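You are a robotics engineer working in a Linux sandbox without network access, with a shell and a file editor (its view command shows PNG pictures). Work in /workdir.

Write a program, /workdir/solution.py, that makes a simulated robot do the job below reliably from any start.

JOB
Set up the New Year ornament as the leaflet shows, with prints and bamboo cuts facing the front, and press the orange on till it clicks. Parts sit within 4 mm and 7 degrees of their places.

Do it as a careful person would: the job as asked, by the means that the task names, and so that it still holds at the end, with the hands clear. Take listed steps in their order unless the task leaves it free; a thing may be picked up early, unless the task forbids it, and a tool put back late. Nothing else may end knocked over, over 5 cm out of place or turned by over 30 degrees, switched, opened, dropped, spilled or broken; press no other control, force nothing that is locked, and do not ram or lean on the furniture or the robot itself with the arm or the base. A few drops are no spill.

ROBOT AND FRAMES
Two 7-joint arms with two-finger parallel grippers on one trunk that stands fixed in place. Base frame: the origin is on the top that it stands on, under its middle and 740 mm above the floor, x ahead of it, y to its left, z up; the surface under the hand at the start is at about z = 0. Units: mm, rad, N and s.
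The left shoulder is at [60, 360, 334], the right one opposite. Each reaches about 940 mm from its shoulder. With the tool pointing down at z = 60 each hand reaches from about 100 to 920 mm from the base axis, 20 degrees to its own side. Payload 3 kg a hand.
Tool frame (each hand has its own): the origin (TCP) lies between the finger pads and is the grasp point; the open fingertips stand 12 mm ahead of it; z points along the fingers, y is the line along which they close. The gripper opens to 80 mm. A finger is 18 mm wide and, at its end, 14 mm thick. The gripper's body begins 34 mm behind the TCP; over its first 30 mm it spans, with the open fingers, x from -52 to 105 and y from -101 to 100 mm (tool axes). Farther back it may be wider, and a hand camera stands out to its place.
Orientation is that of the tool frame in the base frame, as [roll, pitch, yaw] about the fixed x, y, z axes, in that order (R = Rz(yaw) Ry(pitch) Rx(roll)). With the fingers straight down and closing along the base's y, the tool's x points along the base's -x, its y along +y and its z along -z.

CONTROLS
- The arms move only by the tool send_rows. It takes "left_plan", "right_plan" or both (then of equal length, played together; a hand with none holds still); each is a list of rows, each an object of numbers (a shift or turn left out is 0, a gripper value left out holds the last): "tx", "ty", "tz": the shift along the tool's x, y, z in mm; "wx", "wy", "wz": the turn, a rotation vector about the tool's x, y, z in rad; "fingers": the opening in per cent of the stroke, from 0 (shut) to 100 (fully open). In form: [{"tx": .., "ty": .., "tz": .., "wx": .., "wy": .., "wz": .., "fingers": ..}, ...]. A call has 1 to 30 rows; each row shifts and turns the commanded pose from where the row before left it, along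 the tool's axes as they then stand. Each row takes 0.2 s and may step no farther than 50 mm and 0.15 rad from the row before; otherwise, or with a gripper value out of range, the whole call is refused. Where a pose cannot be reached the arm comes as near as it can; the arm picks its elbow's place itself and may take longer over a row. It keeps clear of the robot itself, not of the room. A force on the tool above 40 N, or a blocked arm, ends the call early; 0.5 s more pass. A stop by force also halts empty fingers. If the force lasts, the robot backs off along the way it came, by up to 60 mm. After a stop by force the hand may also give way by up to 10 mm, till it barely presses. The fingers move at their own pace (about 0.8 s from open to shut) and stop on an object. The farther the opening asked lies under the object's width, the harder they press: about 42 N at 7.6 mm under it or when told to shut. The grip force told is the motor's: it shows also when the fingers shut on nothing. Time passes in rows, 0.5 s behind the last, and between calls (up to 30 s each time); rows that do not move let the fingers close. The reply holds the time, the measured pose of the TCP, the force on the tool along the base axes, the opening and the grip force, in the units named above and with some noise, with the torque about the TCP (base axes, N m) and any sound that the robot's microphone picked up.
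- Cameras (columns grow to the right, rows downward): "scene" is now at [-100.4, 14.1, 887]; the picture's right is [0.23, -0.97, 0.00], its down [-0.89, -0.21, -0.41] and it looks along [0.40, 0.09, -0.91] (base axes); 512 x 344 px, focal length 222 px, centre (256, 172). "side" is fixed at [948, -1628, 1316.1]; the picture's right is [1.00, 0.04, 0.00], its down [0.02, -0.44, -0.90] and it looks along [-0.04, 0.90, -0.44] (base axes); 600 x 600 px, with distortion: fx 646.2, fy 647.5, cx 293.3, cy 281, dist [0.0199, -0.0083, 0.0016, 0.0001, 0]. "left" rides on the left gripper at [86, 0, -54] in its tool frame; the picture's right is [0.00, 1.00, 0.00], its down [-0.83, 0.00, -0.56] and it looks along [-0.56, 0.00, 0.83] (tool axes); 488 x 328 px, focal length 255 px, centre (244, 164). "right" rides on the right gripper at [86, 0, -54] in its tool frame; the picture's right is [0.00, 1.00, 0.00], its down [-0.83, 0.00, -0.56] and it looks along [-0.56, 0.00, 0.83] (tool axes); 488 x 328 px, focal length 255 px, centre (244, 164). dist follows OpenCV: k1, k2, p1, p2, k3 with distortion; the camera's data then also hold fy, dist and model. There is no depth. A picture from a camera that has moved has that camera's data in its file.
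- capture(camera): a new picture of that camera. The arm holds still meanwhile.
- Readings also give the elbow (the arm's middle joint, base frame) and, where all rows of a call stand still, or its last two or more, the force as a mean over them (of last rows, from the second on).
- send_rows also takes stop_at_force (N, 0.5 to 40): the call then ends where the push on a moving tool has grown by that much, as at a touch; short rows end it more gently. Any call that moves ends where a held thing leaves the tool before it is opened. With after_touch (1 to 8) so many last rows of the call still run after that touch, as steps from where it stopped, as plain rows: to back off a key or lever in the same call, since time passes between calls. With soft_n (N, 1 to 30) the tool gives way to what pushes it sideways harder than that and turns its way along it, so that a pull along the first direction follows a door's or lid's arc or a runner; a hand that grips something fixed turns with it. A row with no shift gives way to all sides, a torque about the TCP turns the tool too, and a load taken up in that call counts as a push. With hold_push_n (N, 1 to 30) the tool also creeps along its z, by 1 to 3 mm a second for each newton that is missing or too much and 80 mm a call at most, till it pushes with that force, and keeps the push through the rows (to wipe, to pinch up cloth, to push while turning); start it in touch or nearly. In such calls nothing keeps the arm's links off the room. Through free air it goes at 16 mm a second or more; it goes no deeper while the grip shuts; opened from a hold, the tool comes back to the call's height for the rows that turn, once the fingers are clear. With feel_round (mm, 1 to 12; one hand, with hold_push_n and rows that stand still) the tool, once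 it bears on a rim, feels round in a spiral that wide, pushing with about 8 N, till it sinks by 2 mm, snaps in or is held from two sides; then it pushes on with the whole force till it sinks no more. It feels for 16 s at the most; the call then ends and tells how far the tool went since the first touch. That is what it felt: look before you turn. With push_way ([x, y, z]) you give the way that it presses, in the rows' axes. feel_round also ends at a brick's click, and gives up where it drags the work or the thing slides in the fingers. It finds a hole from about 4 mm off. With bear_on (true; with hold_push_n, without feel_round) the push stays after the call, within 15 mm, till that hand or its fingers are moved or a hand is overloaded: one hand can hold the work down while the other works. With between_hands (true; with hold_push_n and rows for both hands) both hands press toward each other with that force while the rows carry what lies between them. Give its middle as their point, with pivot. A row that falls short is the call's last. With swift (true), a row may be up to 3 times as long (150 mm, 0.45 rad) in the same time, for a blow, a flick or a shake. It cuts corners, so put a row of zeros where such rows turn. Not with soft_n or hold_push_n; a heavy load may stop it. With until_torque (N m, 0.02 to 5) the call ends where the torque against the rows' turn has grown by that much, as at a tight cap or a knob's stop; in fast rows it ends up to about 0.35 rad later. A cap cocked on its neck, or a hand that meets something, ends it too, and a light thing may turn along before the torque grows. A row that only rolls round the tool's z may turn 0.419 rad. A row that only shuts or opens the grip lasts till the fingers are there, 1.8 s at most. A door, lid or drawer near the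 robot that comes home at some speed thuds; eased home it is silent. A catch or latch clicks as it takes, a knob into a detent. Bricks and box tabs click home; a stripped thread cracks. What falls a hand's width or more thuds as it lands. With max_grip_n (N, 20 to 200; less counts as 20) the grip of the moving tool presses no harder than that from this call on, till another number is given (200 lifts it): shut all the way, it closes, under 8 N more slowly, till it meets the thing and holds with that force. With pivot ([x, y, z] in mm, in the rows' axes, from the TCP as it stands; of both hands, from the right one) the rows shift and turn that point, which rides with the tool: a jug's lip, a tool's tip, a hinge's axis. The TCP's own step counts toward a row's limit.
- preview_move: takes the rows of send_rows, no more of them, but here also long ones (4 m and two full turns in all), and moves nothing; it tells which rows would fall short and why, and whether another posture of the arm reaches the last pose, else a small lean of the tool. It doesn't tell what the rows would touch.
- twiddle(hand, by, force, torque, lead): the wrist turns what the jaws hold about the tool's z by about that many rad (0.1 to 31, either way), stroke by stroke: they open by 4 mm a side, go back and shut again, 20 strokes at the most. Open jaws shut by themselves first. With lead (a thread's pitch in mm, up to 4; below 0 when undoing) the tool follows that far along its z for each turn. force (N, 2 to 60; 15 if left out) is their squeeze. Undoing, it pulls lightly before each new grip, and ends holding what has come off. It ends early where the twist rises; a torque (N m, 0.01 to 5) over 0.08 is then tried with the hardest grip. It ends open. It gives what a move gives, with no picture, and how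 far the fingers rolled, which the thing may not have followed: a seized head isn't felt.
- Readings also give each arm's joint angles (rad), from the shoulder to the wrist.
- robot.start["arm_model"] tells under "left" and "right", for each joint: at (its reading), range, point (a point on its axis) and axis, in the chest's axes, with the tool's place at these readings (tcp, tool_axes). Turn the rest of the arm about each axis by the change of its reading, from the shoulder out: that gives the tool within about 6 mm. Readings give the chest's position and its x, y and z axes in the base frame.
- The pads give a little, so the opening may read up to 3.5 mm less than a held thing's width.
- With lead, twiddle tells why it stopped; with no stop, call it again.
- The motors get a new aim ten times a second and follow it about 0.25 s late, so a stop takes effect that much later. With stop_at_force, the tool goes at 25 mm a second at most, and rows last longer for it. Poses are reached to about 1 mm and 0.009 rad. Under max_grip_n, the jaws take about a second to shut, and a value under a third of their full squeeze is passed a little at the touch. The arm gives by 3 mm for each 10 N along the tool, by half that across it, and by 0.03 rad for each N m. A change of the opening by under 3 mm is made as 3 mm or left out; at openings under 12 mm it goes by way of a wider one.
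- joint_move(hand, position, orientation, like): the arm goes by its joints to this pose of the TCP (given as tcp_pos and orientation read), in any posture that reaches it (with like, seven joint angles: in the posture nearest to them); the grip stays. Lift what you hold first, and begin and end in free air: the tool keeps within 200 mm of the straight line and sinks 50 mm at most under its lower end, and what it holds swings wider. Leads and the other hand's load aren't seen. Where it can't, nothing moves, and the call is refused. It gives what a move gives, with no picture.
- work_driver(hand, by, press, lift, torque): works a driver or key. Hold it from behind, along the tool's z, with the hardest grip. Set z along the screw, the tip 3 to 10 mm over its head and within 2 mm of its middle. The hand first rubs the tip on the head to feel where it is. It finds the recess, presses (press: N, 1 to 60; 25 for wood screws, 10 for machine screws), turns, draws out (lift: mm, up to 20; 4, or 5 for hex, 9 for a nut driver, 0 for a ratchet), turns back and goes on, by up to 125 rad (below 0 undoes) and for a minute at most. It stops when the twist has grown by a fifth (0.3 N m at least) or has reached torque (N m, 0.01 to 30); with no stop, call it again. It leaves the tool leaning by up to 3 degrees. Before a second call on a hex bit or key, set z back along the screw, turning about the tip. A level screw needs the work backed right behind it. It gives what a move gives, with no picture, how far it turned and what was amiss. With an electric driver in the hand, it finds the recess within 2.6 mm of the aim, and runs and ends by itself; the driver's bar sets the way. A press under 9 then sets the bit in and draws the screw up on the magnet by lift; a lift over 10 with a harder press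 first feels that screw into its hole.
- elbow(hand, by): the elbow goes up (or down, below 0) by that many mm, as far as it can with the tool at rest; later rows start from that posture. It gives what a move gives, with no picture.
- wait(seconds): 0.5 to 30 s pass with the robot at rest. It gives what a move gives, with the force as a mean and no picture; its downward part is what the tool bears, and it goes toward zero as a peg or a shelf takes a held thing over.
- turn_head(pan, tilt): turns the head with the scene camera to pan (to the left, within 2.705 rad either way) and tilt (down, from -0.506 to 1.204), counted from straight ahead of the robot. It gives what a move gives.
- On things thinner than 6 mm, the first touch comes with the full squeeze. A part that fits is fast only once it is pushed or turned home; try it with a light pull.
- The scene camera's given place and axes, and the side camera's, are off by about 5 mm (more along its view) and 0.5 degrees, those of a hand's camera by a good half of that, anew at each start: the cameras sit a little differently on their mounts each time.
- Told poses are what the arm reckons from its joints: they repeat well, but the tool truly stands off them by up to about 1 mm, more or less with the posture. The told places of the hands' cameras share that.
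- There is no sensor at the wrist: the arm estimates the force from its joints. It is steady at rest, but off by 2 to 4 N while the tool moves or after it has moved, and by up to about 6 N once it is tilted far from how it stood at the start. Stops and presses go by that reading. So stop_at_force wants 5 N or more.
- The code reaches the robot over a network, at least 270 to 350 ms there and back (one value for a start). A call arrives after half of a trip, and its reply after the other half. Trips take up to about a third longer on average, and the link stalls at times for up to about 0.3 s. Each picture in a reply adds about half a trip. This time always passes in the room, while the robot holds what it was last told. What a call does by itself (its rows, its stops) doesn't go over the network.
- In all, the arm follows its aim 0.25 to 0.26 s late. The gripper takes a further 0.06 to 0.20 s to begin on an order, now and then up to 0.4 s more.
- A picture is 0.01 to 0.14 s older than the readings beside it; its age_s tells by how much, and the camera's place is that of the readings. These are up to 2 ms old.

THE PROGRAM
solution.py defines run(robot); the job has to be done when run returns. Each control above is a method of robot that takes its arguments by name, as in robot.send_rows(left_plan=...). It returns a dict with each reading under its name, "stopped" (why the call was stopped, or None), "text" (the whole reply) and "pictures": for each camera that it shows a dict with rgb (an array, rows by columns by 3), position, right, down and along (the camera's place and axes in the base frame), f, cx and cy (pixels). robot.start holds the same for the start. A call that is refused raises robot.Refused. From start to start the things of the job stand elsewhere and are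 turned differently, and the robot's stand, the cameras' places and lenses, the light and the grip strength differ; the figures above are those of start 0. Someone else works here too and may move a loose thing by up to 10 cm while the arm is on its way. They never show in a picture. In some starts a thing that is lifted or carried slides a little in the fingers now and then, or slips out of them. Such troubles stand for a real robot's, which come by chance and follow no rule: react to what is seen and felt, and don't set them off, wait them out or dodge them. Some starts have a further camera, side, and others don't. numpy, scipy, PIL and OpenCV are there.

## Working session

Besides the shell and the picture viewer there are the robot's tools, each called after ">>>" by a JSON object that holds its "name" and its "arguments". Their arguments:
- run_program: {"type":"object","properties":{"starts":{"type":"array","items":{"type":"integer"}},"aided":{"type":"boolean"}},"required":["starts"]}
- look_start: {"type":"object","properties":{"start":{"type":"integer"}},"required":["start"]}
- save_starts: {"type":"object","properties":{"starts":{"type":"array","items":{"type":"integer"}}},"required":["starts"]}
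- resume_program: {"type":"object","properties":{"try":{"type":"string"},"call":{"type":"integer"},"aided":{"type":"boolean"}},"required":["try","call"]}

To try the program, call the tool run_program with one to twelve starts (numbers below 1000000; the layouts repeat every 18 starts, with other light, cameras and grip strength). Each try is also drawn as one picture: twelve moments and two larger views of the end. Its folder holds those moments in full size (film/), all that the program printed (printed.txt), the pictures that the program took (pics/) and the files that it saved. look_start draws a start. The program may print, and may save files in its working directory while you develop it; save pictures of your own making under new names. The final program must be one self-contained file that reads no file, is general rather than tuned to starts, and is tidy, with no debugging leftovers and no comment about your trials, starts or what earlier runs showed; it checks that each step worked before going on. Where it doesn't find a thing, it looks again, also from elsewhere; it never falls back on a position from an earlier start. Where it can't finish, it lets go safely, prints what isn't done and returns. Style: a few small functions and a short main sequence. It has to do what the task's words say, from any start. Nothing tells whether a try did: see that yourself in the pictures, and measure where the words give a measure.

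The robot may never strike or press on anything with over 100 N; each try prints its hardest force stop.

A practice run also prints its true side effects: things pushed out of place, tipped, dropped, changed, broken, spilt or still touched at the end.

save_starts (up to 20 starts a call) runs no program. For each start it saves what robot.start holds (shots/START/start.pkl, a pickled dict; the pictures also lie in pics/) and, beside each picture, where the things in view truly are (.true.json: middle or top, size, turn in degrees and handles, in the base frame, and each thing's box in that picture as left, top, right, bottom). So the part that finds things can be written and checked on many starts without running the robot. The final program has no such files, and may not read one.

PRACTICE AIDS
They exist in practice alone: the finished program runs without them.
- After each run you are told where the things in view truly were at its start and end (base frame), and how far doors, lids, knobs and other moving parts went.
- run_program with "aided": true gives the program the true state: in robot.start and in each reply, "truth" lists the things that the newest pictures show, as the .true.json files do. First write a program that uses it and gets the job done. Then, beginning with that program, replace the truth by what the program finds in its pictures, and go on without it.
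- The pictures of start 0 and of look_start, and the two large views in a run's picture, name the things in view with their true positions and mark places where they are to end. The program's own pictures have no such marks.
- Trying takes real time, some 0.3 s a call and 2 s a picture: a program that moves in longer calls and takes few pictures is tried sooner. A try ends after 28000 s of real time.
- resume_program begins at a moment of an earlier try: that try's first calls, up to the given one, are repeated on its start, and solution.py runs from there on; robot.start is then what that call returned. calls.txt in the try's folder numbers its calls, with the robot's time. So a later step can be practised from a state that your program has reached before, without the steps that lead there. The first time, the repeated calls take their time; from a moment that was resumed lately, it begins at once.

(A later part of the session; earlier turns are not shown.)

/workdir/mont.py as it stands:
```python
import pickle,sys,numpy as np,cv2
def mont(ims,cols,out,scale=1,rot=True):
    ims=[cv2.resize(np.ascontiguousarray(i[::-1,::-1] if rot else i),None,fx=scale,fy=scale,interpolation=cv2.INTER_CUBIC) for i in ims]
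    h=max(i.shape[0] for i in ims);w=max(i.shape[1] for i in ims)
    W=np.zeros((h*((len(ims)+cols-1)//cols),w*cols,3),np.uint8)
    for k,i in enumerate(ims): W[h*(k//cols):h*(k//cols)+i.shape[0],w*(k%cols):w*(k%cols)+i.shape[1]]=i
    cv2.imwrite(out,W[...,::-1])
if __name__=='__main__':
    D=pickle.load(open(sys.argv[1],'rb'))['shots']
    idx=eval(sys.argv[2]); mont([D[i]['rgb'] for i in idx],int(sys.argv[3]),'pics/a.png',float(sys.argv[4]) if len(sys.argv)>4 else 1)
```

>>> {"name": "run_program", "arguments": {"starts": [177,178,179,180,181,182,183,184,185,186,187,188]}}

```text
start 177: the program ran to its end; ended at 5289 s after 2071 calls; force stops 0; side effects: none; picture: runs/038_start177/film.png
truly, at the start (base frame, mm): lacquer board middle [320.0, 130.0, 16.0], turned -90.0 degrees; offering stand foot middle [259.0, 329.0, 22.0], turned -177.0 degrees; offering tray middle [307.0, 603.0, 15.0], turned 138.0 degrees; large mochi middle [466.0, 192.0, 17.0], turned -35.0 degrees; small mochi middle [463.0, 581.0, 15.0], turned -173.0 degrees; straw tub middle [230.0, -271.0, 17.0], turned 6.0 degrees; bamboo bundle middle [331.0, -82.0, 50.0], turned -88.0 degrees; bamboo bundle middle [397.0, -155.0, 50.0], turned -97.0 degrees; sake barrel middle [185.0, -11.0, 18.0], turned -171.0 degrees; gold screen middle [503.0, -168.0, 71.0], turned -91.0 degrees; red fan middle [444.0, -117.0, 61.0], turned -91.0 degrees; greeting plaque middle [442.0, -227.0, 41.0], turned -91.0 degrees; toy orange middle [381.0, 342.0, 12.0], turned -165.0 degrees; leaflet middle [634.0, 353.0, 133.0], turned -86.0 degrees; ornament holder middle [473.0, -167.0, 14.0], turned -91.0 degrees
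truly, at the end (base frame, mm): lacquer board middle [357.0, 146.0, 16.0], turned -106.0 degrees; offering stand foot middle [357.0, 146.0, 36.0], turned 164.0 degrees; offering tray middle [474.0, 92.0, 17.0], turned -101.0 degrees; large mochi middle [356.0, 145.0, 71.0], turned -86.0 degrees; small mochi middle [463.0, 581.0, 15.0], turned -173.0 degrees; straw tub middle [230.0, -271.0, 17.0], turned 6.0 degrees; bamboo bundle middle [281.0, -119.0, 50.0], turned -90.0 degrees; bamboo bundle middle [397.0, -155.0, 50.0], turned -97.0 degrees; sake barrel middle [185.0, -11.0, 18.0], turned -171.0 degrees; gold screen middle [421.0, 127.0, 77.0], turned -106.0 degrees; red fan middle [392.0, 132.0, 67.0], turned -107.0 degrees; greeting plaque middle [441.0, -226.0, 41.0], turned -91.0 degrees; toy orange middle [320.0, -401.0, 12.0], turned 138.0 degrees
Trying again, as the large mochi is not where it was.
Trying again, as the large mochi is nowhere to be seen.
Trying again, as the board is not where it was.
Trying again, as the large mochi is not where it was.
Trying again, as the large mochi is not where it was.
Trying again, as the large mochi is not where it was.
Trying again, as the fan is not where it was.
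Trying again, as no hand has room for the fan.
Trying again, as no hand has room for the fan.
Trying again, as no hand has room for the fan.
Trying again, as no hand has room for the fan.
Trying again, as no hand has room for the fan.
Trying again, as no hand has room for the fan.
Trying again, as no hand has room for the fan.
Trying again, as no hand has room for the fan.
Trying again, as no hand has room for the fan.
Trying again, as no hand has room for the fan.
Trying again, as no hand has room for the fan.
Trying again, as no hand has room for the fan.
Not done, as no hand has room for the fan: fan, small mochi, orange, tub, tub, bamboo, bamboo, barrel, plaque

start 178: the program ran to its end; ended at 1582 s after 814 calls; force stops 0; side effects: none; picture: runs/038_start178/film.png
truly, at the start (base frame, mm): lacquer board middle [414.0, 126.0, 16.0], turned 173.0 degrees; offering stand foot middle [282.0, 330.0, 22.0], turned -95.0 degrees; offering tray middle [206.0, 505.0, 15.0], turned 9.0 degrees; large mochi middle [390.0, 475.0, 17.0], turned -127.0 degrees; small mochi middle [155.0, 203.0, 15.0], turned 17.0 degrees; straw tub middle [261.0, -156.0, 17.0], turned 159.0 degrees; bamboo bundle middle [278.0, -7.0, 50.0], turned -66.0 degrees; straw tub middle [228.0, 186.0, 17.0], turned -143.0 degrees; bamboo bundle middle [300.0, -64.0, 50.0], turned -138.0 degrees; sake barrel middle [196.0, -37.0, 18.0], turned -100.0 degrees; gold screen middle [494.0, -176.0, 71.0], turned -102.0 degrees; red fan middle [445.0, -114.0, 61.0], turned -102.0 degrees; greeting plaque middle [422.0, -222.0, 41.0], turned -102.0 degrees; leaflet middle [695.0, 370.0, 133.0], turned -83.0 degrees; ornament holder middle [464.0, -169.0, 14.0], turned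 -102.0 degrees
truly, at the end (base frame, mm): lacquer board middle [414.0, 126.0, 16.0], turned 173.0 degrees; offering stand foot middle [414.0, 125.0, 36.0], turned 173.0 degrees; offering tray middle [415.0, 125.0, 65.0], turned 173.0 degrees; large mochi middle [416.0, 129.0, 79.0], turned -114.0 degrees; small mochi middle [417.0, 129.0, 102.0], turned 105.0 degrees; straw tub middle [313.0, 120.0, 31.0], turned -112.0 degrees; bamboo bundle middle [512.0, 97.0, 69.0], turned 173.0 degrees; straw tub middle [512.0, 96.0, 31.0], turned -77.0 degrees; bamboo bundle middle [312.0, 120.0, 69.0], turned 173.0 degrees; sake barrel middle [340.0, 185.0, 32.0], turned 174.0 degrees; gold screen middle [407.0, 56.0, 77.0], turned 173.0 degrees; red fan middle [410.0, 87.0, 115.0], turned 172.0 degrees; greeting plaque middle [500.0, 168.0, 47.0], turned 173.0 degrees; toy orange middle [417.0, 129.0, 121.0], turned -15.0 degrees
Trying again, as the foot is not where it was.

start 179: the program ran to its end; ended at 1398 s after 774 calls; force stops 0; side effects: none; picture: runs/038_start179/film.png
truly, at the start (base frame, mm): lacquer board middle [353.0, 12.0, 16.0], turned -94.0 degrees; offering stand foot middle [540.0, -51.0, 22.0], turned -125.0 degrees; offering tray middle [501.0, 324.0, 15.0], turned 105.0 degrees; large mochi middle [138.0, 168.0, 17.0], turned -64.0 degrees; small mochi middle [521.0, 54.0, 15.0], turned -51.0 degrees; straw tub middle [273.0, -323.0, 17.0], turned -1.0 degrees; bamboo bundle middle [244.0, -257.0, 50.0], turned -41.0 degrees; straw tub middle [231.0, -416.0, 17.0], turned 146.0 degrees; bamboo bundle middle [414.0, -345.0, 50.0], turned -103.0 degrees; sake barrel middle [151.0, 24.0, 18.0], turned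 114.0 degrees; gold screen middle [565.0, -241.0, 71.0], turned -80.0 degrees; red fan middle [497.0, -202.0, 61.0], turned -80.0 degrees; greeting plaque middle [516.0, -310.0, 41.0], turned -80.0 degrees; toy orange middle [371.0, 318.0, 12.0], turned -45.0 degrees; leaflet middle [710.0, 145.0, 133.0], turned -93.0 degrees; ornament holder middle [535.0, -246.0, 14.0], turned -80.0 degrees
truly, at the end (base frame, mm): lacquer board middle [353.0, 12.0, 16.0], turned -94.0 degrees; offering stand foot middle [353.0, 13.0, 36.0], turned 176.0 degrees; offering tray middle [354.0, 13.0, 65.0], turned -94.0 degrees; large mochi middle [349.0, 13.0, 79.0], turned -169.0 degrees; small mochi middle [350.0, 12.0, 102.0], turned 126.0 degrees; straw tub middle [378.0, 110.0, 31.0], turned 35.0 degrees; bamboo bundle middle [363.0, -89.0, 69.0], turned -93.0 degrees; straw tub middle [363.0, -88.0, 31.0], turned 17.0 degrees; bamboo bundle middle [378.0, 110.0, 69.0], turned -94.0 degrees; sake barrel middle [297.0, -64.0, 32.0], turned -93.0 degrees; gold screen middle [426.0, 6.0, 77.0], turned -94.0 degrees; red fan middle [392.0, 11.0, 115.0], turned -94.0 degrees; greeting plaque middle [307.0, 96.0, 47.0], turned -94.0 degrees; toy orange middle [350.0, 12.0, 121.0], turned -101.0 degrees

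start 180: the program ran to its end; ended at 1951 s after 1015 calls; force stops 0; side effects: none; picture: runs/038_start180/film.png
truly, at the start (base frame, mm): lacquer board middle [237.0, 103.0, 16.0], turned 134.0 degrees; offering stand foot middle [373.0, 465.0, 22.0], turned -117.0 degrees; offering tray middle [219.0, 346.0, 15.0], turned 119.0 degrees; large mochi middle [464.0, 295.0, 17.0], turned -24.0 degrees; small mochi middle [248.0, 544.0, 15.0], turned -31.0 degrees; straw tub middle [586.0, -82.0, 17.0], turned -31.0 degrees; bamboo bundle middle [274.0, -147.0, 50.0], turned -79.0 degrees; straw tub middle [298.0, -339.0, 17.0], turned -119.0 degrees; bamboo bundle middle [233.0, -220.0, 50.0], turned -162.0 degrees; sake barrel middle [577.0, -203.0, 18.0], turned 145.0 degrees; gold screen middle [486.0, -228.0, 71.0], turned -87.0 degrees; red fan middle [423.0, -181.0, 61.0], turned -87.0 degrees; greeting plaque middle [429.0, -291.0, 41.0], turned -87.0 degrees; toy orange middle [440.0, 376.0, 12.0], turned -154.0 degrees; leaflet middle [677.0, 205.0, 133.0], turned -102.0 degrees; ornament holder middle [456.0, -230.0, 14.0], turned -87.0 degrees
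truly, at the end (base frame, mm): lacquer board middle [249.0, 82.0, 16.0], turned 110.0 degrees; offering stand foot middle [249.0, 82.0, 36.0], turned 20.0 degrees; offering tray middle [249.0, 82.0, 65.0], turned 111.0 degrees; large mochi middle [255.0, 84.0, 79.0], turned -24.0 degrees; small mochi middle [255.0, 85.0, 102.0], turned -107.0 degrees; straw tub middle [267.0, -18.0, 31.0], turned 17.0 degrees; bamboo bundle middle [267.0, -19.0, 69.0], turned 110.0 degrees; straw tub middle [197.0, 170.0, 31.0], turned -31.0 degrees; bamboo bundle middle [197.0, 170.0, 69.0], turned 109.0 degrees; sake barrel middle [268.0, 174.0, 32.0], turned 110.0 degrees; gold screen middle [183.0, 58.0, 77.0], turned 110.0 degrees; red fan middle [214.0, 69.0, 115.0], turned 111.0 degrees; greeting plaque middle [325.0, 25.0, 47.0], turned 110.0 degrees; toy orange middle [255.0, 85.0, 121.0], turned -13.0 degrees
Trying again, as the small mochi is not where it was.
Trying again, as the tub is not where it was.
Trying again, as the tub is not where it was.
Trying another view, as the left arm has no clear way.
Trying again, as the barrel is not where it was.
Trying again, as the barrel is not where it was.

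start 181: the program ran to its end; ended at 1288 s after 721 calls; force stops 0; side effects: none; picture: runs/038_start181/film.png
truly, at the start (base frame, mm): lacquer board middle [345.0, 164.0, 16.0], turned -99.0 degrees; offering stand foot middle [505.0, 140.0, 22.0], turned -22.0 degrees; offering tray middle [225.0, 422.0, 15.0], turned 59.0 degrees; large mochi middle [559.0, 248.0, 17.0], turned 92.0 degrees; small mochi middle [474.0, 515.0, 15.0], turned 101.0 degrees; straw tub middle [166.0, 18.0, 17.0], turned -146.0 degrees; bamboo bundle middle [294.0, -84.0, 50.0], turned -80.0 degrees; straw tub middle [187.0, -103.0, 17.0], turned -59.0 degrees; bamboo bundle middle [368.0, -160.0, 50.0], turned -124.0 degrees; sake barrel middle [251.0, -38.0, 18.0], turned 94.0 degrees; gold screen middle [559.0, -174.0, 71.0], turned -75.0 degrees; red fan middle [488.0, -142.0, 61.0], turned -75.0 degrees; greeting plaque middle [517.0, -248.0, 41.0], turned -75.0 degrees; leaflet middle [718.0, 320.0, 133.0], turned -89.0 degrees; ornament holder middle [530.0, -182.0, 14.0], turned -75.0 degrees
truly, at the end (base frame, mm): lacquer board middle [345.0, 164.0, 16.0], turned -99.0 degrees; offering stand foot middle [345.0, 164.0, 36.0], turned -9.0 degrees; offering tray middle [345.0, 164.0, 65.0], turned -100.0 degrees; large mochi middle [341.0, 166.0, 79.0], turned 75.0 degrees; small mochi middle [342.0, 166.0, 102.0], turned -71.0 degrees; straw tub middle [379.0, 260.0, 31.0], turned -97.0 degrees; bamboo bundle middle [380.0, 260.0, 69.0], turned -100.0 degrees; straw tub middle [347.0, 62.0, 31.0], turned -46.0 degrees; bamboo bundle middle [346.0, 62.0, 69.0], turned -100.0 degrees; sake barrel middle [283.0, 94.0, 32.0], turned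 -98.0 degrees; gold screen middle [414.0, 153.0, 77.0], turned -99.0 degrees; red fan middle [382.0, 158.0, 115.0], turned -100.0 degrees; greeting plaque middle [307.0, 251.0, 47.0], turned -99.0 degrees; toy orange middle [342.0, 166.0, 121.0], turned -137.0 degrees

start 182: the program ran to its end; ended at 1368 s after 752 calls; force stops 0; side effects: none; picture: runs/038_start182/film.png
truly, at the start (base frame, mm): lacquer board middle [421.0, -51.0, 16.0], turned -84.0 degrees; offering stand foot middle [236.0, -64.0, 22.0], turned -5.0 degrees; offering tray middle [116.0, 150.0, 15.0], turned -7.0 degrees; large mochi middle [452.0, 185.0, 17.0], turned -74.0 degrees; small mochi middle [381.0, 338.0, 15.0], turned -171.0 degrees; straw tub middle [136.0, -43.0, 17.0], turned -42.0 degrees; bamboo bundle middle [252.0, -367.0, 50.0], turned -58.0 degrees; straw tub middle [346.0, -317.0, 17.0], turned -119.0 degrees; bamboo bundle middle [350.0, -401.0, 50.0], turned -155.0 degrees; sake barrel middle [215.0, -213.0, 18.0], turned 167.0 degrees; gold screen middle [506.0, -455.0, 71.0], turned -76.0 degrees; red fan middle [436.0, -421.0, 61.0], turned -76.0 degrees; greeting plaque middle [462.0, -528.0, 41.0], turned -76.0 degrees; toy orange middle [297.0, 148.0, 12.0], turned 141.0 degrees; leaflet middle [675.0, -51.0, 133.0], turned -103.0 degrees; ornament holder middle [477.0, -462.0, 14.0], turned -76.0 degrees
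truly, at the end (base frame, mm): lacquer board middle [421.0, -51.0, 16.0], turned -84.0 degrees; offering stand foot middle [421.0, -51.0, 36.0], turned 6.0 degrees; offering tray middle [420.0, -50.0, 65.0], turned -84.0 degrees; large mochi middle [416.0, -50.0, 79.0], turned -141.0 degrees; small mochi middle [416.0, -50.0, 102.0], turned 60.0 degrees; straw tub middle [429.0, 49.0, 31.0], turned 112.0 degrees; bamboo bundle middle [448.0, -149.0, 69.0], turned -85.0 degrees; straw tub middle [448.0, -149.0, 31.0], turned 67.0 degrees; bamboo bundle middle [430.0, 49.0, 69.0], turned -86.0 degrees; sake barrel middle [378.0, -136.0, 32.0], turned -84.0 degrees; gold screen middle [490.0, -44.0, 77.0], turned -84.0 degrees; red fan middle [458.0, -45.0, 115.0], turned -84.0 degrees; greeting plaque middle [362.0, 23.0, 47.0], turned -85.0 degrees; toy orange middle [416.0, -50.0, 121.0], turned 7.0 degrees
Trying again, as joint_move was refused: it found no way there; nothing moved.

start 183: the program ran to its end; ended at 1307 s after 740 calls; force stops 0; side effects: none; picture: runs/038_start183/film.png
truly, at the start (base frame, mm): lacquer board middle [419.0, 36.0, 16.0], turned 2.0 degrees; offering stand foot middle [341.0, 309.0, 22.0], turned 145.0 degrees; offering tray middle [328.0, 468.0, 15.0], turned -136.0 degrees; large mochi middle [307.0, 188.0, 17.0], turned 45.0 degrees; small mochi middle [110.0, 137.0, 15.0], turned 126.0 degrees; straw tub middle [237.0, -293.0, 17.0], turned 50.0 degrees; bamboo bundle middle [310.0, -104.0, 50.0], turned -63.0 degrees; straw tub middle [187.0, 113.0, 17.0], turned -147.0 degrees; bamboo bundle middle [282.0, -237.0, 50.0], turned -143.0 degrees; sake barrel middle [352.0, -226.0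, 18.0], turned 109.0 degrees; gold screen middle [533.0, -197.0, 71.0], turned -73.0 degrees; red fan middle [461.0, -167.0, 61.0], turned -73.0 degrees; greeting plaque middle [493.0, -272.0, 41.0], turned -73.0 degrees; leaflet middle [701.0, 180.0, 133.0], turned -97.0 degrees; ornament holder middle [504.0, -206.0, 14.0], turned -73.0 degrees
truly, at the end (base frame, mm): lacquer board middle [387.0, 48.0, 16.0], turned 2.0 degrees; offering stand foot middle [387.0, 48.0, 36.0], turned 92.0 degrees; offering tray middle [387.0, 48.0, 65.0], turned 2.0 degrees; large mochi middle [387.0, 43.0, 79.0], turned -145.0 degrees; small mochi middle [387.0, 42.0, 102.0], turned 49.0 degrees; straw tub middle [486.0, 69.0, 31.0], turned -1.0 degrees; bamboo bundle middle [286.0, 63.0, 69.0], turned 1.0 degrees; straw tub middle [286.0, 63.0, 31.0], turned 87.0 degrees; bamboo bundle middle [486.0, 69.0, 69.0], turned 1.0 degrees; sake barrel middle [469.0, 0.0, 32.0], turned 2.0 degrees; gold screen middle [384.0, 118.0, 77.0], turned 2.0 degrees; red fan middle [385.0, 86.0, 115.0], turned 2.0 degrees; greeting plaque middle [309.0, -6.0, 47.0], turned 2.0 degrees; toy orange middle [387.0, 42.0, 121.0], turned 107.0 degrees
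Trying again, as joint_move was refused: it found no way there; nothing moved.

start 184: the program ran to its end; ended at 1394 s after 741 calls; force stops 0; side effects: none; picture: runs/038_start184/film.png
truly, at the start (base frame, mm): lacquer board middle [353.0, 9.0, 16.0], turned -87.0 degrees; offering stand foot middle [506.0, 79.0, 22.0], turned -170.0 degrees; offering tray middle [195.0, 221.0, 15.0], turned 91.0 degrees; large mochi middle [372.0, 398.0, 17.0], turned 150.0 degrees; small mochi middle [192.0, 66.0, 15.0], turned -141.0 degrees; straw tub middle [164.0, -22.0, 17.0], turned -158.0 degrees; bamboo bundle middle [330.0, -241.0, 50.0], turned -43.0 degrees; straw tub middle [233.0, -364.0, 17.0], turned 155.0 degrees; bamboo bundle middle [446.0, -254.0, 50.0], turned -94.0 degrees; sake barrel middle [392.0, -361.0, 18.0], turned -64.0 degrees; gold screen middle [579.0, -315.0, 71.0], turned -78.0 degrees; red fan middle [510.0, -279.0, 61.0], turned -78.0 degrees; greeting plaque middle [533.0, -387.0, 41.0], turned -78.0 degrees; toy orange middle [445.0, 335.0, 12.0], turned -91.0 degrees; leaflet middle [671.0, 174.0, 133.0], turned -87.0 degrees; ornament holder middle [550.0, -322.0, 14.0], turned -78.0 degrees
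truly, at the end (base frame, mm): lacquer board middle [353.0, 9.0, 16.0], turned -87.0 degrees; offering stand foot middle [353.0, 9.0, 36.0], turned -88.0 degrees; offering tray middle [353.0, 10.0, 65.0], turned -88.0 degrees; large mochi middle [347.0, 10.0, 79.0], turned 104.0 degrees; small mochi middle [347.0, 11.0, 102.0], turned 1.0 degrees; straw tub middle [366.0, 111.0, 31.0], turned -88.0 degrees; bamboo bundle middle [376.0, -90.0, 69.0], turned -87.0 degrees; straw tub middle [376.0, -90.0, 31.0], turned -5.0 degrees; bamboo bundle middle [366.0, 111.0, 69.0], turned -88.0 degrees; sake barrel middle [307.0, -74.0, 32.0], turned -86.0 degrees; gold screen middle [423.0, 12.0, 77.0], turned -87.0 degrees; red fan middle [391.0, 12.0, 115.0], turned -88.0 degrees; greeting plaque middle [297.0, 86.0, 47.0], turned -87.0 degrees; toy orange middle [347.0, 11.0, 121.0], turned 116.0 degrees

start 185: the program ran to its end; ended at 1442 s after 758 calls; force stops 0; side effects: none; picture: runs/038_start185/film.png
truly, at the start (base frame, mm): lacquer board middle [324.0, -8.0, 16.0], turned -176.0 degrees; offering stand foot middle [169.0, 168.0, 22.0], turned 64.0 degrees; offering tray middle [470.0, 459.0, 15.0], turned -174.0 degrees; large mochi middle [260.0, 241.0, 17.0], turned -11.0 degrees; small mochi middle [329.0, 474.0, 15.0], turned 23.0 degrees; straw tub middle [255.0, -370.0, 17.0], turned 30.0 degrees; bamboo bundle middle [299.0, -151.0, 50.0], turned -63.0 degrees; straw tub middle [258.0, -210.0, 17.0], turned 136.0 degrees; bamboo bundle middle [312.0, -245.0, 50.0], turned -164.0 degrees; sake barrel middle [75.0, -72.0, 18.0], turned -105.0 degrees; gold screen middle [479.0, -311.0, 71.0], turned -101.0 degrees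; red fan middle [429.0, -251.0, 61.0], turned -101.0 degrees; greeting plaque middle [409.0, -359.0, 41.0], turned -101.0 degrees; toy orange middle [360.0, 172.0, 12.0], turned -106.0 degrees; leaflet middle [627.0, 110.0, 133.0], turned -93.0 degrees; ornament holder middle [450.0, -306.0, 14.0], turned -101.0 degrees
truly, at the end (base frame, mm): lacquer board middle [324.0, -8.0, 16.0], turned -176.0 degrees; offering stand foot middle [324.0, -8.0, 36.0], turned 94.0 degrees; offering tray middle [323.0, -8.0, 65.0], turned -176.0 degrees; large mochi middle [323.0, -4.0, 79.0], turned 38.0 degrees; small mochi middle [324.0, -4.0, 102.0], turned -151.0 degrees; straw tub middle [425.0, -19.0, 31.0], turned 29.0 degrees; bamboo bundle middle [226.0, -32.0, 69.0], turned -176.0 degrees; straw tub middle [226.0, -32.0, 31.0], turned 118.0 degrees; bamboo bundle middle [426.0, -19.0, 69.0], turned -175.0 degrees; sake barrel middle [242.0, 36.0, 32.0], turned -176.0 degrees; gold screen middle [330.0, -78.0, 77.0], turned -176.0 degrees; red fan middle [326.0, -46.0, 115.0], turned -176.0 degrees; greeting plaque middle [401.0, 49.0, 47.0], turned -176.0 degrees; toy orange middle [324.0, -4.0, 121.0], turned -113.0 degrees

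start 186: the program ran to its end; ended at 1431 s after 773 calls; force stops 0; side effects: none; picture: runs/038_start186/film.png
truly, at the start (base frame, mm): lacquer board middle [377.0, 174.0, 16.0], turned -86.0 degrees; offering stand foot middle [506.0, 522.0, 22.0], turned -122.0 degrees; offering tray middle [331.0, 576.0, 15.0], turned 15.0 degrees; large mochi middle [532.0, 59.0, 17.0], turned -12.0 degrees; small mochi middle [441.0, 656.0, 15.0], turned -106.0 degrees; straw tub middle [150.0, 169.0, 17.0], turned 74.0 degrees; bamboo bundle middle [279.0, -7.0, 50.0], turned -77.0 degrees; straw tub middle [214.0, 248.0, 17.0], turned 172.0 degrees; bamboo bundle middle [274.0, -56.0, 50.0], turned -151.0 degrees; sake barrel middle [540.0, -135.0, 18.0], turned 100.0 degrees; gold screen middle [469.0, -139.0, 71.0], turned -92.0 degrees; red fan middle [411.0, -86.0, 61.0], turned -92.0 degrees; greeting plaque middle [406.0, -196.0, 41.0], turned -92.0 degrees; toy orange middle [516.0, 340.0, 12.0], turned 47.0 degrees; ornament holder middle [439.0, -137.0, 14.0], turned -92.0 degrees; leaflet middle [711.0, 379.0, 133.0], turned -92.0 degrees
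truly, at the end (base frame, mm): lacquer board middle [377.0, 174.0, 16.0], turned -86.0 degrees; offering stand foot middle [378.0, 174.0, 36.0], turned -176.0 degrees; offering tray middle [377.0, 174.0, 65.0], turned -87.0 degrees; large mochi middle [373.0, 173.0, 79.0], turned -72.0 degrees; small mochi middle [374.0, 173.0, 102.0], turned 8.0 degrees; straw tub middle [402.0, 76.0, 31.0], turned -34.0 degrees; bamboo bundle middle [388.0, 275.0, 69.0], turned -88.0 degrees; straw tub middle [389.0, 275.0, 31.0], turned -49.0 degrees; bamboo bundle middle [402.0, 75.0, 69.0], turned -87.0 degrees; sake barrel middle [333.0, 91.0, 32.0], turned -86.0 degrees; gold screen middle [447.0, 180.0, 77.0], turned -86.0 degrees; red fan middle [415.0, 176.0, 115.0], turned -86.0 degrees; greeting plaque middle [320.0, 251.0, 47.0], turned -86.0 degrees; toy orange middle [374.0, 173.0, 121.0], turned -30.0 degrees
Trying again, as joint_move was refused: it found no way there; nothing moved.
Trying again, as the tub is not where it was.

start 187: the program ran to its end; ended at 1957 s after 1001 calls; force stops 0; side effects: none; picture: runs/038_start187/film.png
truly, at the start (base frame, mm): lacquer board middle [166.0, 121.0, 16.0], turned -84.0 degrees; offering stand foot middle [466.0, 154.0, 22.0], turned -58.0 degrees; offering tray middle [214.0, 490.0, 15.0], turned 96.0 degrees; large mochi middle [446.0, 266.0, 17.0], turned -87.0 degrees; small mochi middle [335.0, 302.0, 15.0], turned 165.0 degrees; straw tub middle [62.0, -176.0, 17.0], turned 149.0 degrees; bamboo bundle middle [231.0, -65.0, 50.0], turned -49.0 degrees; straw tub middle [151.0, -222.0, 17.0], turned 111.0 degrees; bamboo bundle middle [251.0, -254.0, 50.0], turned -151.0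 degrees; sake barrel middle [316.0, -51.0, 18.0], turned -114.0 degrees; gold screen middle [457.0, -226.0, 71.0], turned -73.0 degrees; red fan middle [384.0, -196.0, 61.0], turned -73.0 degrees; greeting plaque middle [417.0, -301.0, 41.0], turned -73.0 degrees; leaflet middle [653.0, 215.0, 133.0], turned -94.0 degrees; ornament holder middle [428.0, -235.0, 14.0], turned -73.0 degrees
truly, at the end (base frame, mm): lacquer board middle [235.0, 83.0, 16.0], turned -96.0 degrees; offering stand foot middle [235.0, 83.0, 36.0], turned -6.0 degrees; offering tray middle [235.0, 83.0, 65.0], turned -96.0 degrees; large mochi middle [230.0, 84.0, 79.0], turned -92.0 degrees; straw tub middle [263.0, 181.0, 31.0], turned 150.0 degrees; bamboo bundle middle [264.0, 181.0, 69.0], turned -97.0 degrees; straw tub middle [243.0, -19.0, 31.0], turned -7.0 degrees; bamboo bundle middle [243.0, -19.0, 69.0], turned -95.0 degrees; sake barrel middle [177.0, 9.0, 32.0], turned -95.0 degrees; gold screen middle [305.0, 76.0, 77.0], turned -96.0 degrees; red fan middle [273.0, 79.0, 115.0], turned -96.0 degrees; greeting plaque middle [192.0, 168.0, 47.0], turned -96.0 degrees; toy orange middle [230.0, 83.0, 121.0], turned 83.0 degrees
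Trying another view, as joint_move was refused: it found no way there; nothing moved.
Trying again, as joint_move was refused: it found no way there; nothing moved.
Trying again, as the barrel is not where it was.
Trying again, as joint_move was refused: it found no way there; nothing moved.
Trying another view, as the left arm has no clear way.
Trying another view, as the left arm has no clear way.
Trying another view, as the left arm has no clear way.

start 188: the program ran to its end; ended at 1437 s after 770 calls; force stops 0; side effects: none; picture: runs/038_start188/film.png
truly, at the start (base frame, mm): lacquer board middle [306.0, 51.0, 16.0], turned -175.0 degrees; offering stand foot middle [247.0, 282.0, 22.0], turned -77.0 degrees; offering tray middle [233.0, 450.0, 15.0], turned 72.0 degrees; large mochi middle [419.0, 381.0, 17.0], turned -88.0 degrees; small mochi middle [406.0, 240.0, 15.0], turned 172.0 degrees; straw tub middle [322.0, 195.0, 17.0], turned -66.0 degrees; bamboo bundle middle [286.0, -131.0, 50.0], turned -37.0 degrees; straw tub middle [192.0, -111.0, 17.0], turned -106.0 degrees; bamboo bundle middle [337.0, -188.0, 50.0], turned -141.0 degrees; sake barrel middle [323.0, -356.0, 18.0], turned 28.0 degrees; gold screen middle [545.0, -225.0, 71.0], turned -113.0 degrees; red fan middle [510.0, -155.0, 61.0], turned -113.0 degrees; greeting plaque middle [467.0, -257.0, 41.0], turned -113.0 degrees; toy orange middle [445.0, 482.0, 12.0], turned -157.0 degrees; leaflet middle [687.0, 192.0, 133.0], turned -96.0 degrees; ornament holder middle [518.0, -213.0, 14.0], turned -113.0 degrees
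truly, at the end (base frame, mm): lacquer board middle [306.0, 51.0, 16.0], turned -175.0 degrees; offering stand foot middle [306.0, 51.0, 36.0], turned 5.0 degrees; offering tray middle [307.0, 52.0, 65.0], turned -175.0 degrees; large mochi middle [306.0, 57.0, 79.0], turned 105.0 degrees; small mochi middle [306.0, 57.0, 102.0], turned 90.0 degrees; straw tub middle [407.0, 42.0, 31.0], turned -62.0 degrees; bamboo bundle middle [210.0, 24.0, 69.0], turned -174.0 degrees; straw tub middle [209.0, 24.0, 31.0], turned 49.0 degrees; bamboo bundle middle [407.0, 43.0, 69.0], turned -176.0 degrees; sake barrel middle [222.0, 94.0, 32.0], turned -170.0 degrees; gold screen middle [312.0, -22.0, 77.0], turned -175.0 degrees; red fan middle [310.0, 14.0, 115.0], turned -175.0 degrees; greeting plaque middle [382.0, 110.0, 47.0], turned -175.0 degrees; toy orange middle [306.0, 57.0, 121.0], turned -102.0 degrees
Trying again, as the tub is not where it was.
```

View /workdir/runs/038_start177/film.png

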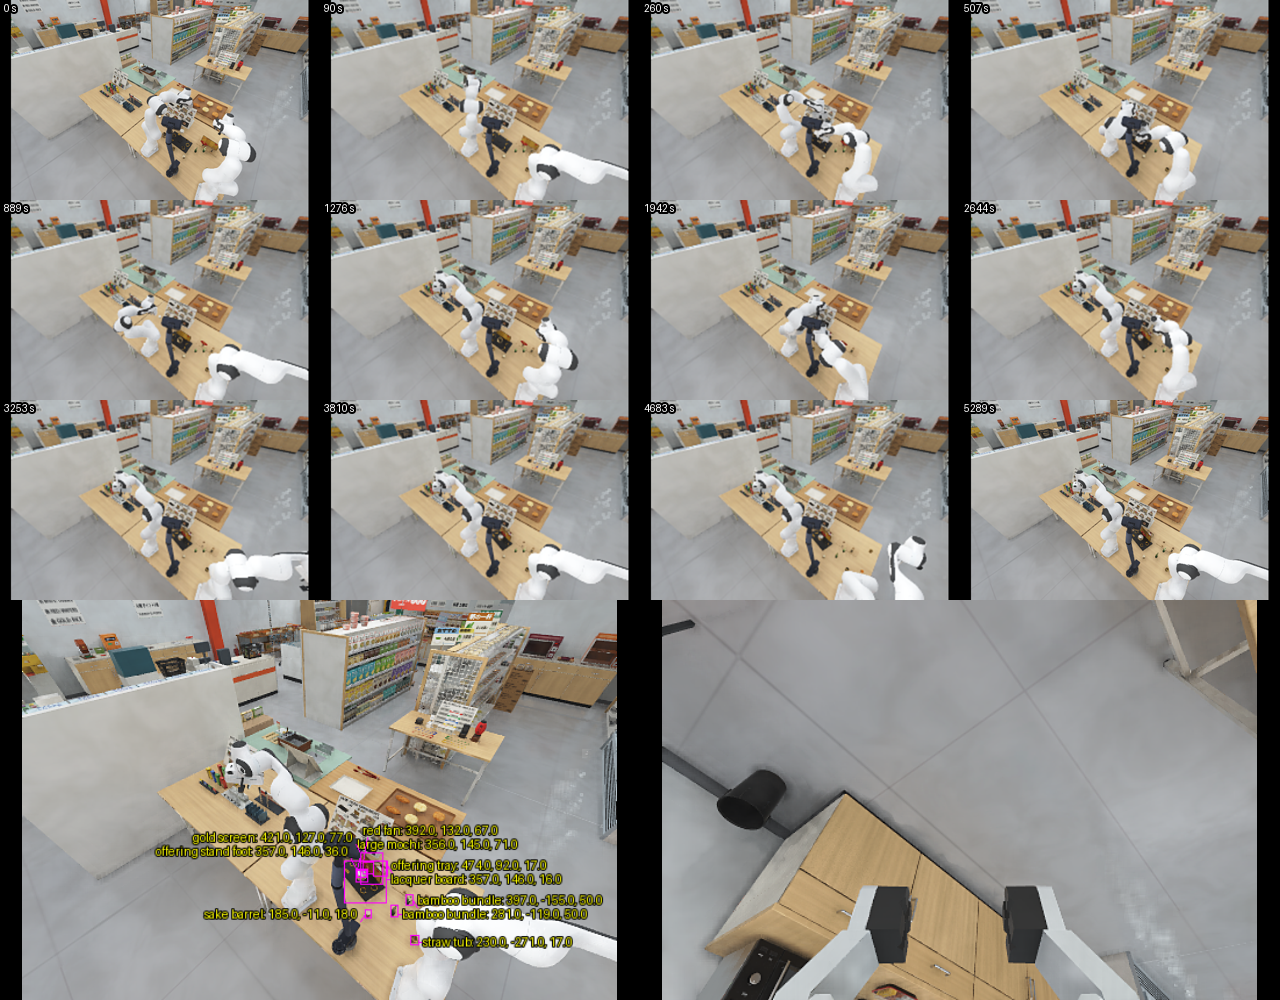

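```bash
cd /workdir; ls runs/038_start177 | head; ls runs/038_start177/pics | wc -l; ls runs/038_start177/film; head -30 runs/038_start177/calls.txt
```

```text
calls.txt
film
film.png
pics
printed.txt
solution.py
864
00_0s.png
01_90s.png
02_260s.png
03_507s.png
04_889s.png
05_1276s.png
06_1942s.png
07_2644s.png
08_3253s.png
09_3810s.png
10_4683s.png
11_5289s.png
1 0.9 s send_rows
2 2.1 s send_rows
3 3.2 s send_rows
4 4.8 s send_rows
5 7.5 s joint_move
6 9.5 s joint_move
7 12.2 s joint_move
8 14.9 s joint_move
9 16.8 s joint_move
10 19.6 s joint_move
11 22.5 s joint_move
12 24.6 s joint_move
13 26.0 s wait
14 26.3 s capture
15 29.3 s joint_move
16 30.6 s wait
17 30.9 s capture
18 34.0 s joint_move
19 35.4 s wait
20 35.7 s capture
21 37.7 s joint_move
22 39.1 s wait
23 39.4 s capture
24 42.2 s joint_move
25 44.5 s joint_move
26 47.3 s joint_move
27 50.2 s joint_move
28 53.1 s joint_move
29 54.4 s wait
30 54.8 s capture
```

```bash
cd /workdir && ls runs/038_start177/pics | grep png | head -150 | tr '\n' ' '; cat lib.py | head -80; cat runs/038_start177/pics/$(ls runs/038_start177/pics | grep json | sed -n 40p)
```

```text
000_left.png 000_right.png 000_scene.png 000_side.png 017_left.png 021_left.png 025_left.png 028_left.png 038_right.png 042_right.png 045_right.png 049_right.png 060_left.png 065_left.png 072_left.png 080_left.png 092_right.png 097_right.png 1008_right.png 1009_left.png 1012_right.png 1013_left.png 1017_right.png 1018_left.png 101_right.png 1024_right.png 1025_left.png 1037_left.png 1040_left.png 1043_left.png 1050_left.png 1056_left.png 1057_right.png 1060_left.png 1061_right.png 1065_left.png 1066_right.png 106_right.png 1071_left.png 1072_right.png 1080_right.png 1083_right.png 1086_right.png 1089_right.png 1094_right.png 1103_left.png 1106_left.png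 1109_left.png 1112_left.png 1115_left.png 1118_left.png 1121_left.png 1125_left.png 1128_left.png 1132_left.png 1143_right.png 1146_right.png 1149_right.png 1164_right.png 1167_right.png 1170_right.png 1173_right.png 1179_right.png 1182_right.png 1185_right.png 1205_right.png 1214_left.png 1218_left.png 1221_left.png 1226_left.png 1229_left.png 1232_left.png 1235_left.png 1238_left.png 1242_left.png 1245_left.png 124_right.png 1250_left.png 1258_left.png 1261_left.png 1267_left.png 1273_left.png 1277_left.png 127_right.png 1286_right.png 1290_right.png 1293_right.png 1296_right.png 1301_right.png 1305_right.png 130_right.png 1314_left.png 1317_left.png 1326_right.png 1334_left.png 1340_left.png 1345_left.png 1348_left.png 1351_left.png 1354_left.png 1358_left.png 1365_right.png 1369_right.png 1376_left.png 1379_left.png 1389_right.png 138_right.png 1392_right.png 1395_right.png 1398_right.png 1407_left.png 1417_right.png 1420_right.png 1429_left.png 1433_left.png 1439_left.png 1447_right.png 1457_left.png 145_right.png 1469_right.png 146_left.png 1473_right.png 1484_left.png 1488_left.png 1493_left.png 1496_left.png 1505_right.png 1509_right.png 150_right.png 1516_right.png 151_left.png 1520_right.png 1529_left.png 1537_right.png 1541_right.png 1547_right.png 1553_right.png 1559_right.png 155_right.png 1565_left.png 1569_left.png 156_left.png 1577_right.png 1582_right.png 1586_right.png 1592_right.png 1598_right.png 1612_left.png 1615_left.png 1619_left.png """offline helpers: rebuilds a Cell and Shots from a survey.pkl"""
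import pickle,glob,time,sys,numpy as np,cv2
src=''.join(open(f).read()+'\n' for f in sorted(glob.glob('/workdir/src/*.py')))
import os
open('/workdir/_joined%d.tmp'%os.getpid(),'w').write(src); os.replace('/workdir/_joined%d.tmp'%os.getpid(),'/workdir/_joined.py')
from _joined import *
import _joined as S
S.LOG=lambda *a:None
from mont import mont
np.set_printoptions(precision=2,suppress=True,linewidth=170)
KINDS={'lacquer board':BOARD,'offering stand foot':FOOT,'offering tray':TRAY,'large mochi':LARGE,'small mochi':SMALL,'straw tub':TUB,'bamboo bundle':BAMBOO,'sake barrel':BARREL,'gold screen':SCREEN,'red fan':FAN,'greeting plaque':PLAQUE,'toy orange':FRUIT,'leaflet':LEAFLET,'ornament holder':HOLDER}
class Fake:
    def __init__(s,start): s.start=start
def true_things(truth):
    return [Thing(KINDS[t['name']],flat(*t['centre'][:2],t['foot_top_z'][0],t['yaw']*DEG)) for t in truth if t['name'] in KINDS]
def load(path):
    D=pickle.load(open(path,'rb')); cell=Cell(Fake(D['start'])); shots=[]
    for r in D['raw']:
        arm=cell.arms[r['side']=='right']; arm.stance=Node(r['tool']); s=Shot(arm,r['pic'],r['balls'],cell.table); s.raw=r['pic']['rgb']; shots.append(s)
    learn_table(cell,shots[:8])
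    for s in shots[8:]: s.balance(); s.table=cell.table
    return cell,shots,D
def draw(shot,things,allthings=None,k=2,img=None):
    im=cv2.resize(np.clip(shot.image if img is None else img,0,255).astype(np.uint8),None,fx=k,fy=k,interpolation=cv2.INTER_CUBIC)
    for t in things:
        p,w,st=shot.outline(t,allthings or things)
        if len(p):
            for u in (shot.project(t,p,w)[1]+.5)*k: im[int(u[1]),int(u[0])]=(0,255,255)
    return im
SURVEYS=sorted(glob.glob('/workdir/runs/*/survey.pkl'))
def posed(path):
    """a survey with mounts and things fitted from the truth"""
    cell,shots,D=load(path); things=true_things(D['truth']); board=[t for t in things if t.kind is BOARD][0]; n=D['n']
    loose={board:leeway(3,2,.1,.01),**{a.mount:leeway(4,.6) for a in cell.arms}}
    fit(shots[n:],[board],things,loose,(8,6,4,3,2,1.5))
    loose.update({s.stance:leeway(.3,.05) for s in shots}); loose.update({t:leeway(.4,.4,.01,.01) for t in things if t is not board})
    fit(shots,things,things,loose,(4,2,1.5))
    return cell,shots,D,things
BYNAME={k.name:k for k in (BOARD,HOLDER,LEAFLET,FOOT,SCREEN,TRAY,LARGE,FAN,SMALL,FRUIT,TUB,BAMBOO,BARREL,PLAQUE)}
class FakeArm: pass
def snap(run,n):
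    """a logged moment: shots, things, the subject, the record"""
    D=pickle.load(open(glob.glob(f'/workdir/runs/{run}')[0]+'/s%03d.pkl'%n,'rb')); shots=[]
    for r in D['shots']:
        a=FakeArm(); a.side=r['side']; a.stance=Node(r['stance']); a.mount=Node(r['mount']); a.gain=r['gain']
        rgb=cv2.imdecode(r['jpg'],1)
        s=Shot(a,dict(rgb=rgb,f=r['f'],cx=r['centre'][0]+.5,cy=r['centre'][1]+.5),r['balls'],r['table']); s.balance(); s.raw=rgb; s.rec=r; shots.append(s)
    things=[Thing(BYNAME[name],T) for name,T in D['things']]
    return shots,things,things[D['thing']],D
def zoom(shot,thing,things,size=480,subjects=None,plain=False,pad=1.25):
    c=apply(shot.view(thing),thing.shape.middle); u=shot.pixels(c); r=max(min(thing.shape.radius*pad/max(c[2],50)*shot.f,200),20); k=size/2/r
    M=np.array([[k,0,size/2-k*u[0]],[0,k,size/2-k*u[1]]]); im=cv2.warpAffine(np.clip(shot.image,0,255).astype(np.uint8),M,(size,size),flags=cv2.INTER_CUBIC)
    if not plain:
        for t in subjects or [thing]:
            p,w,st=shot.outline(t,things)
            if len(p):
                for v,s in zip(shot.project(t,p,w)[1]*k+M[:,2],st): cv2.circle(im,(int(v[0]),int(v[1])),1,(0,255,255) if norm(s)>45 else (255,0,255),-1)
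    return im
def sheet(ims,name,cols=4):
    ims=list(ims)
    while len(ims)%cols: ims.append(ims[0]*0)
    cv2.imwrite('/workdir/pics/'+name,np.vstack([np.hstack(ims[i:i+cols]) for i in range(0,len(ims),cols)])[...,::-1])
import json
LAY=pickle.load(open('/workdir/layouts.pkl','rb'))
def load_pics(run,count=10):
    """the first pictures of a run as shots"""
    n=int(run.split('start')[1].split('_')[0]); cell=Cell(Fake(pickle.load(open(f'/workdir/shots/{n if n<57 else n%18}/start.pkl','rb')))); shots=[]
    for f in [f for f in sorted(glob.glob(run+'/pics/*.json')) if ('left' in f or 'right' in f) and '/000_' not in f and 'true' not in f][:count]:
        c=json.load(open(f)); arm=cell.arms['right' in f]; C=frame(Rotation.from_matrix(np.transpose([c[k] for k in('right','down','along')])).as_matrix(),c['position'])
        tool=C@inv(arm.mount.T); arm.stance=Node(tool); o=cell.other(arm)
        sp=np.vstack([carried(tool,HAND_BODY),finger_balls(tool,80.),o.rough_balls(PARKED),balls(60,[[0,0,20],[0,0,90]])]+[balls(80,np.linspace(a.points[0]*[1,1,0],a.points[0],5)) for a in cell.arms])
        c['rgb']=cv2.imread(f[:-4]+'png')[...,::-1].copy(); shots.append(Shot(arm,c,sp,cell.table))
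    learn_table(cell,shots[:10])
    for s in shots[10:]: s.balance(); s.table=cell.table
    return cell,shots,LAY[n%18]
def kind_named(name): return BYNAME[name]
{"position": [668.5, 32.5, 256.8], "right": [-0.3411, -0.9401, -0.0027], "down": [-0.4706, 0.1683, 0.8662], "along": [-0.8138, 0.2966, -0.4998], "f": 255.2, "cx": 244.0, "cy": 164.0, "age_s": 0.031}
```

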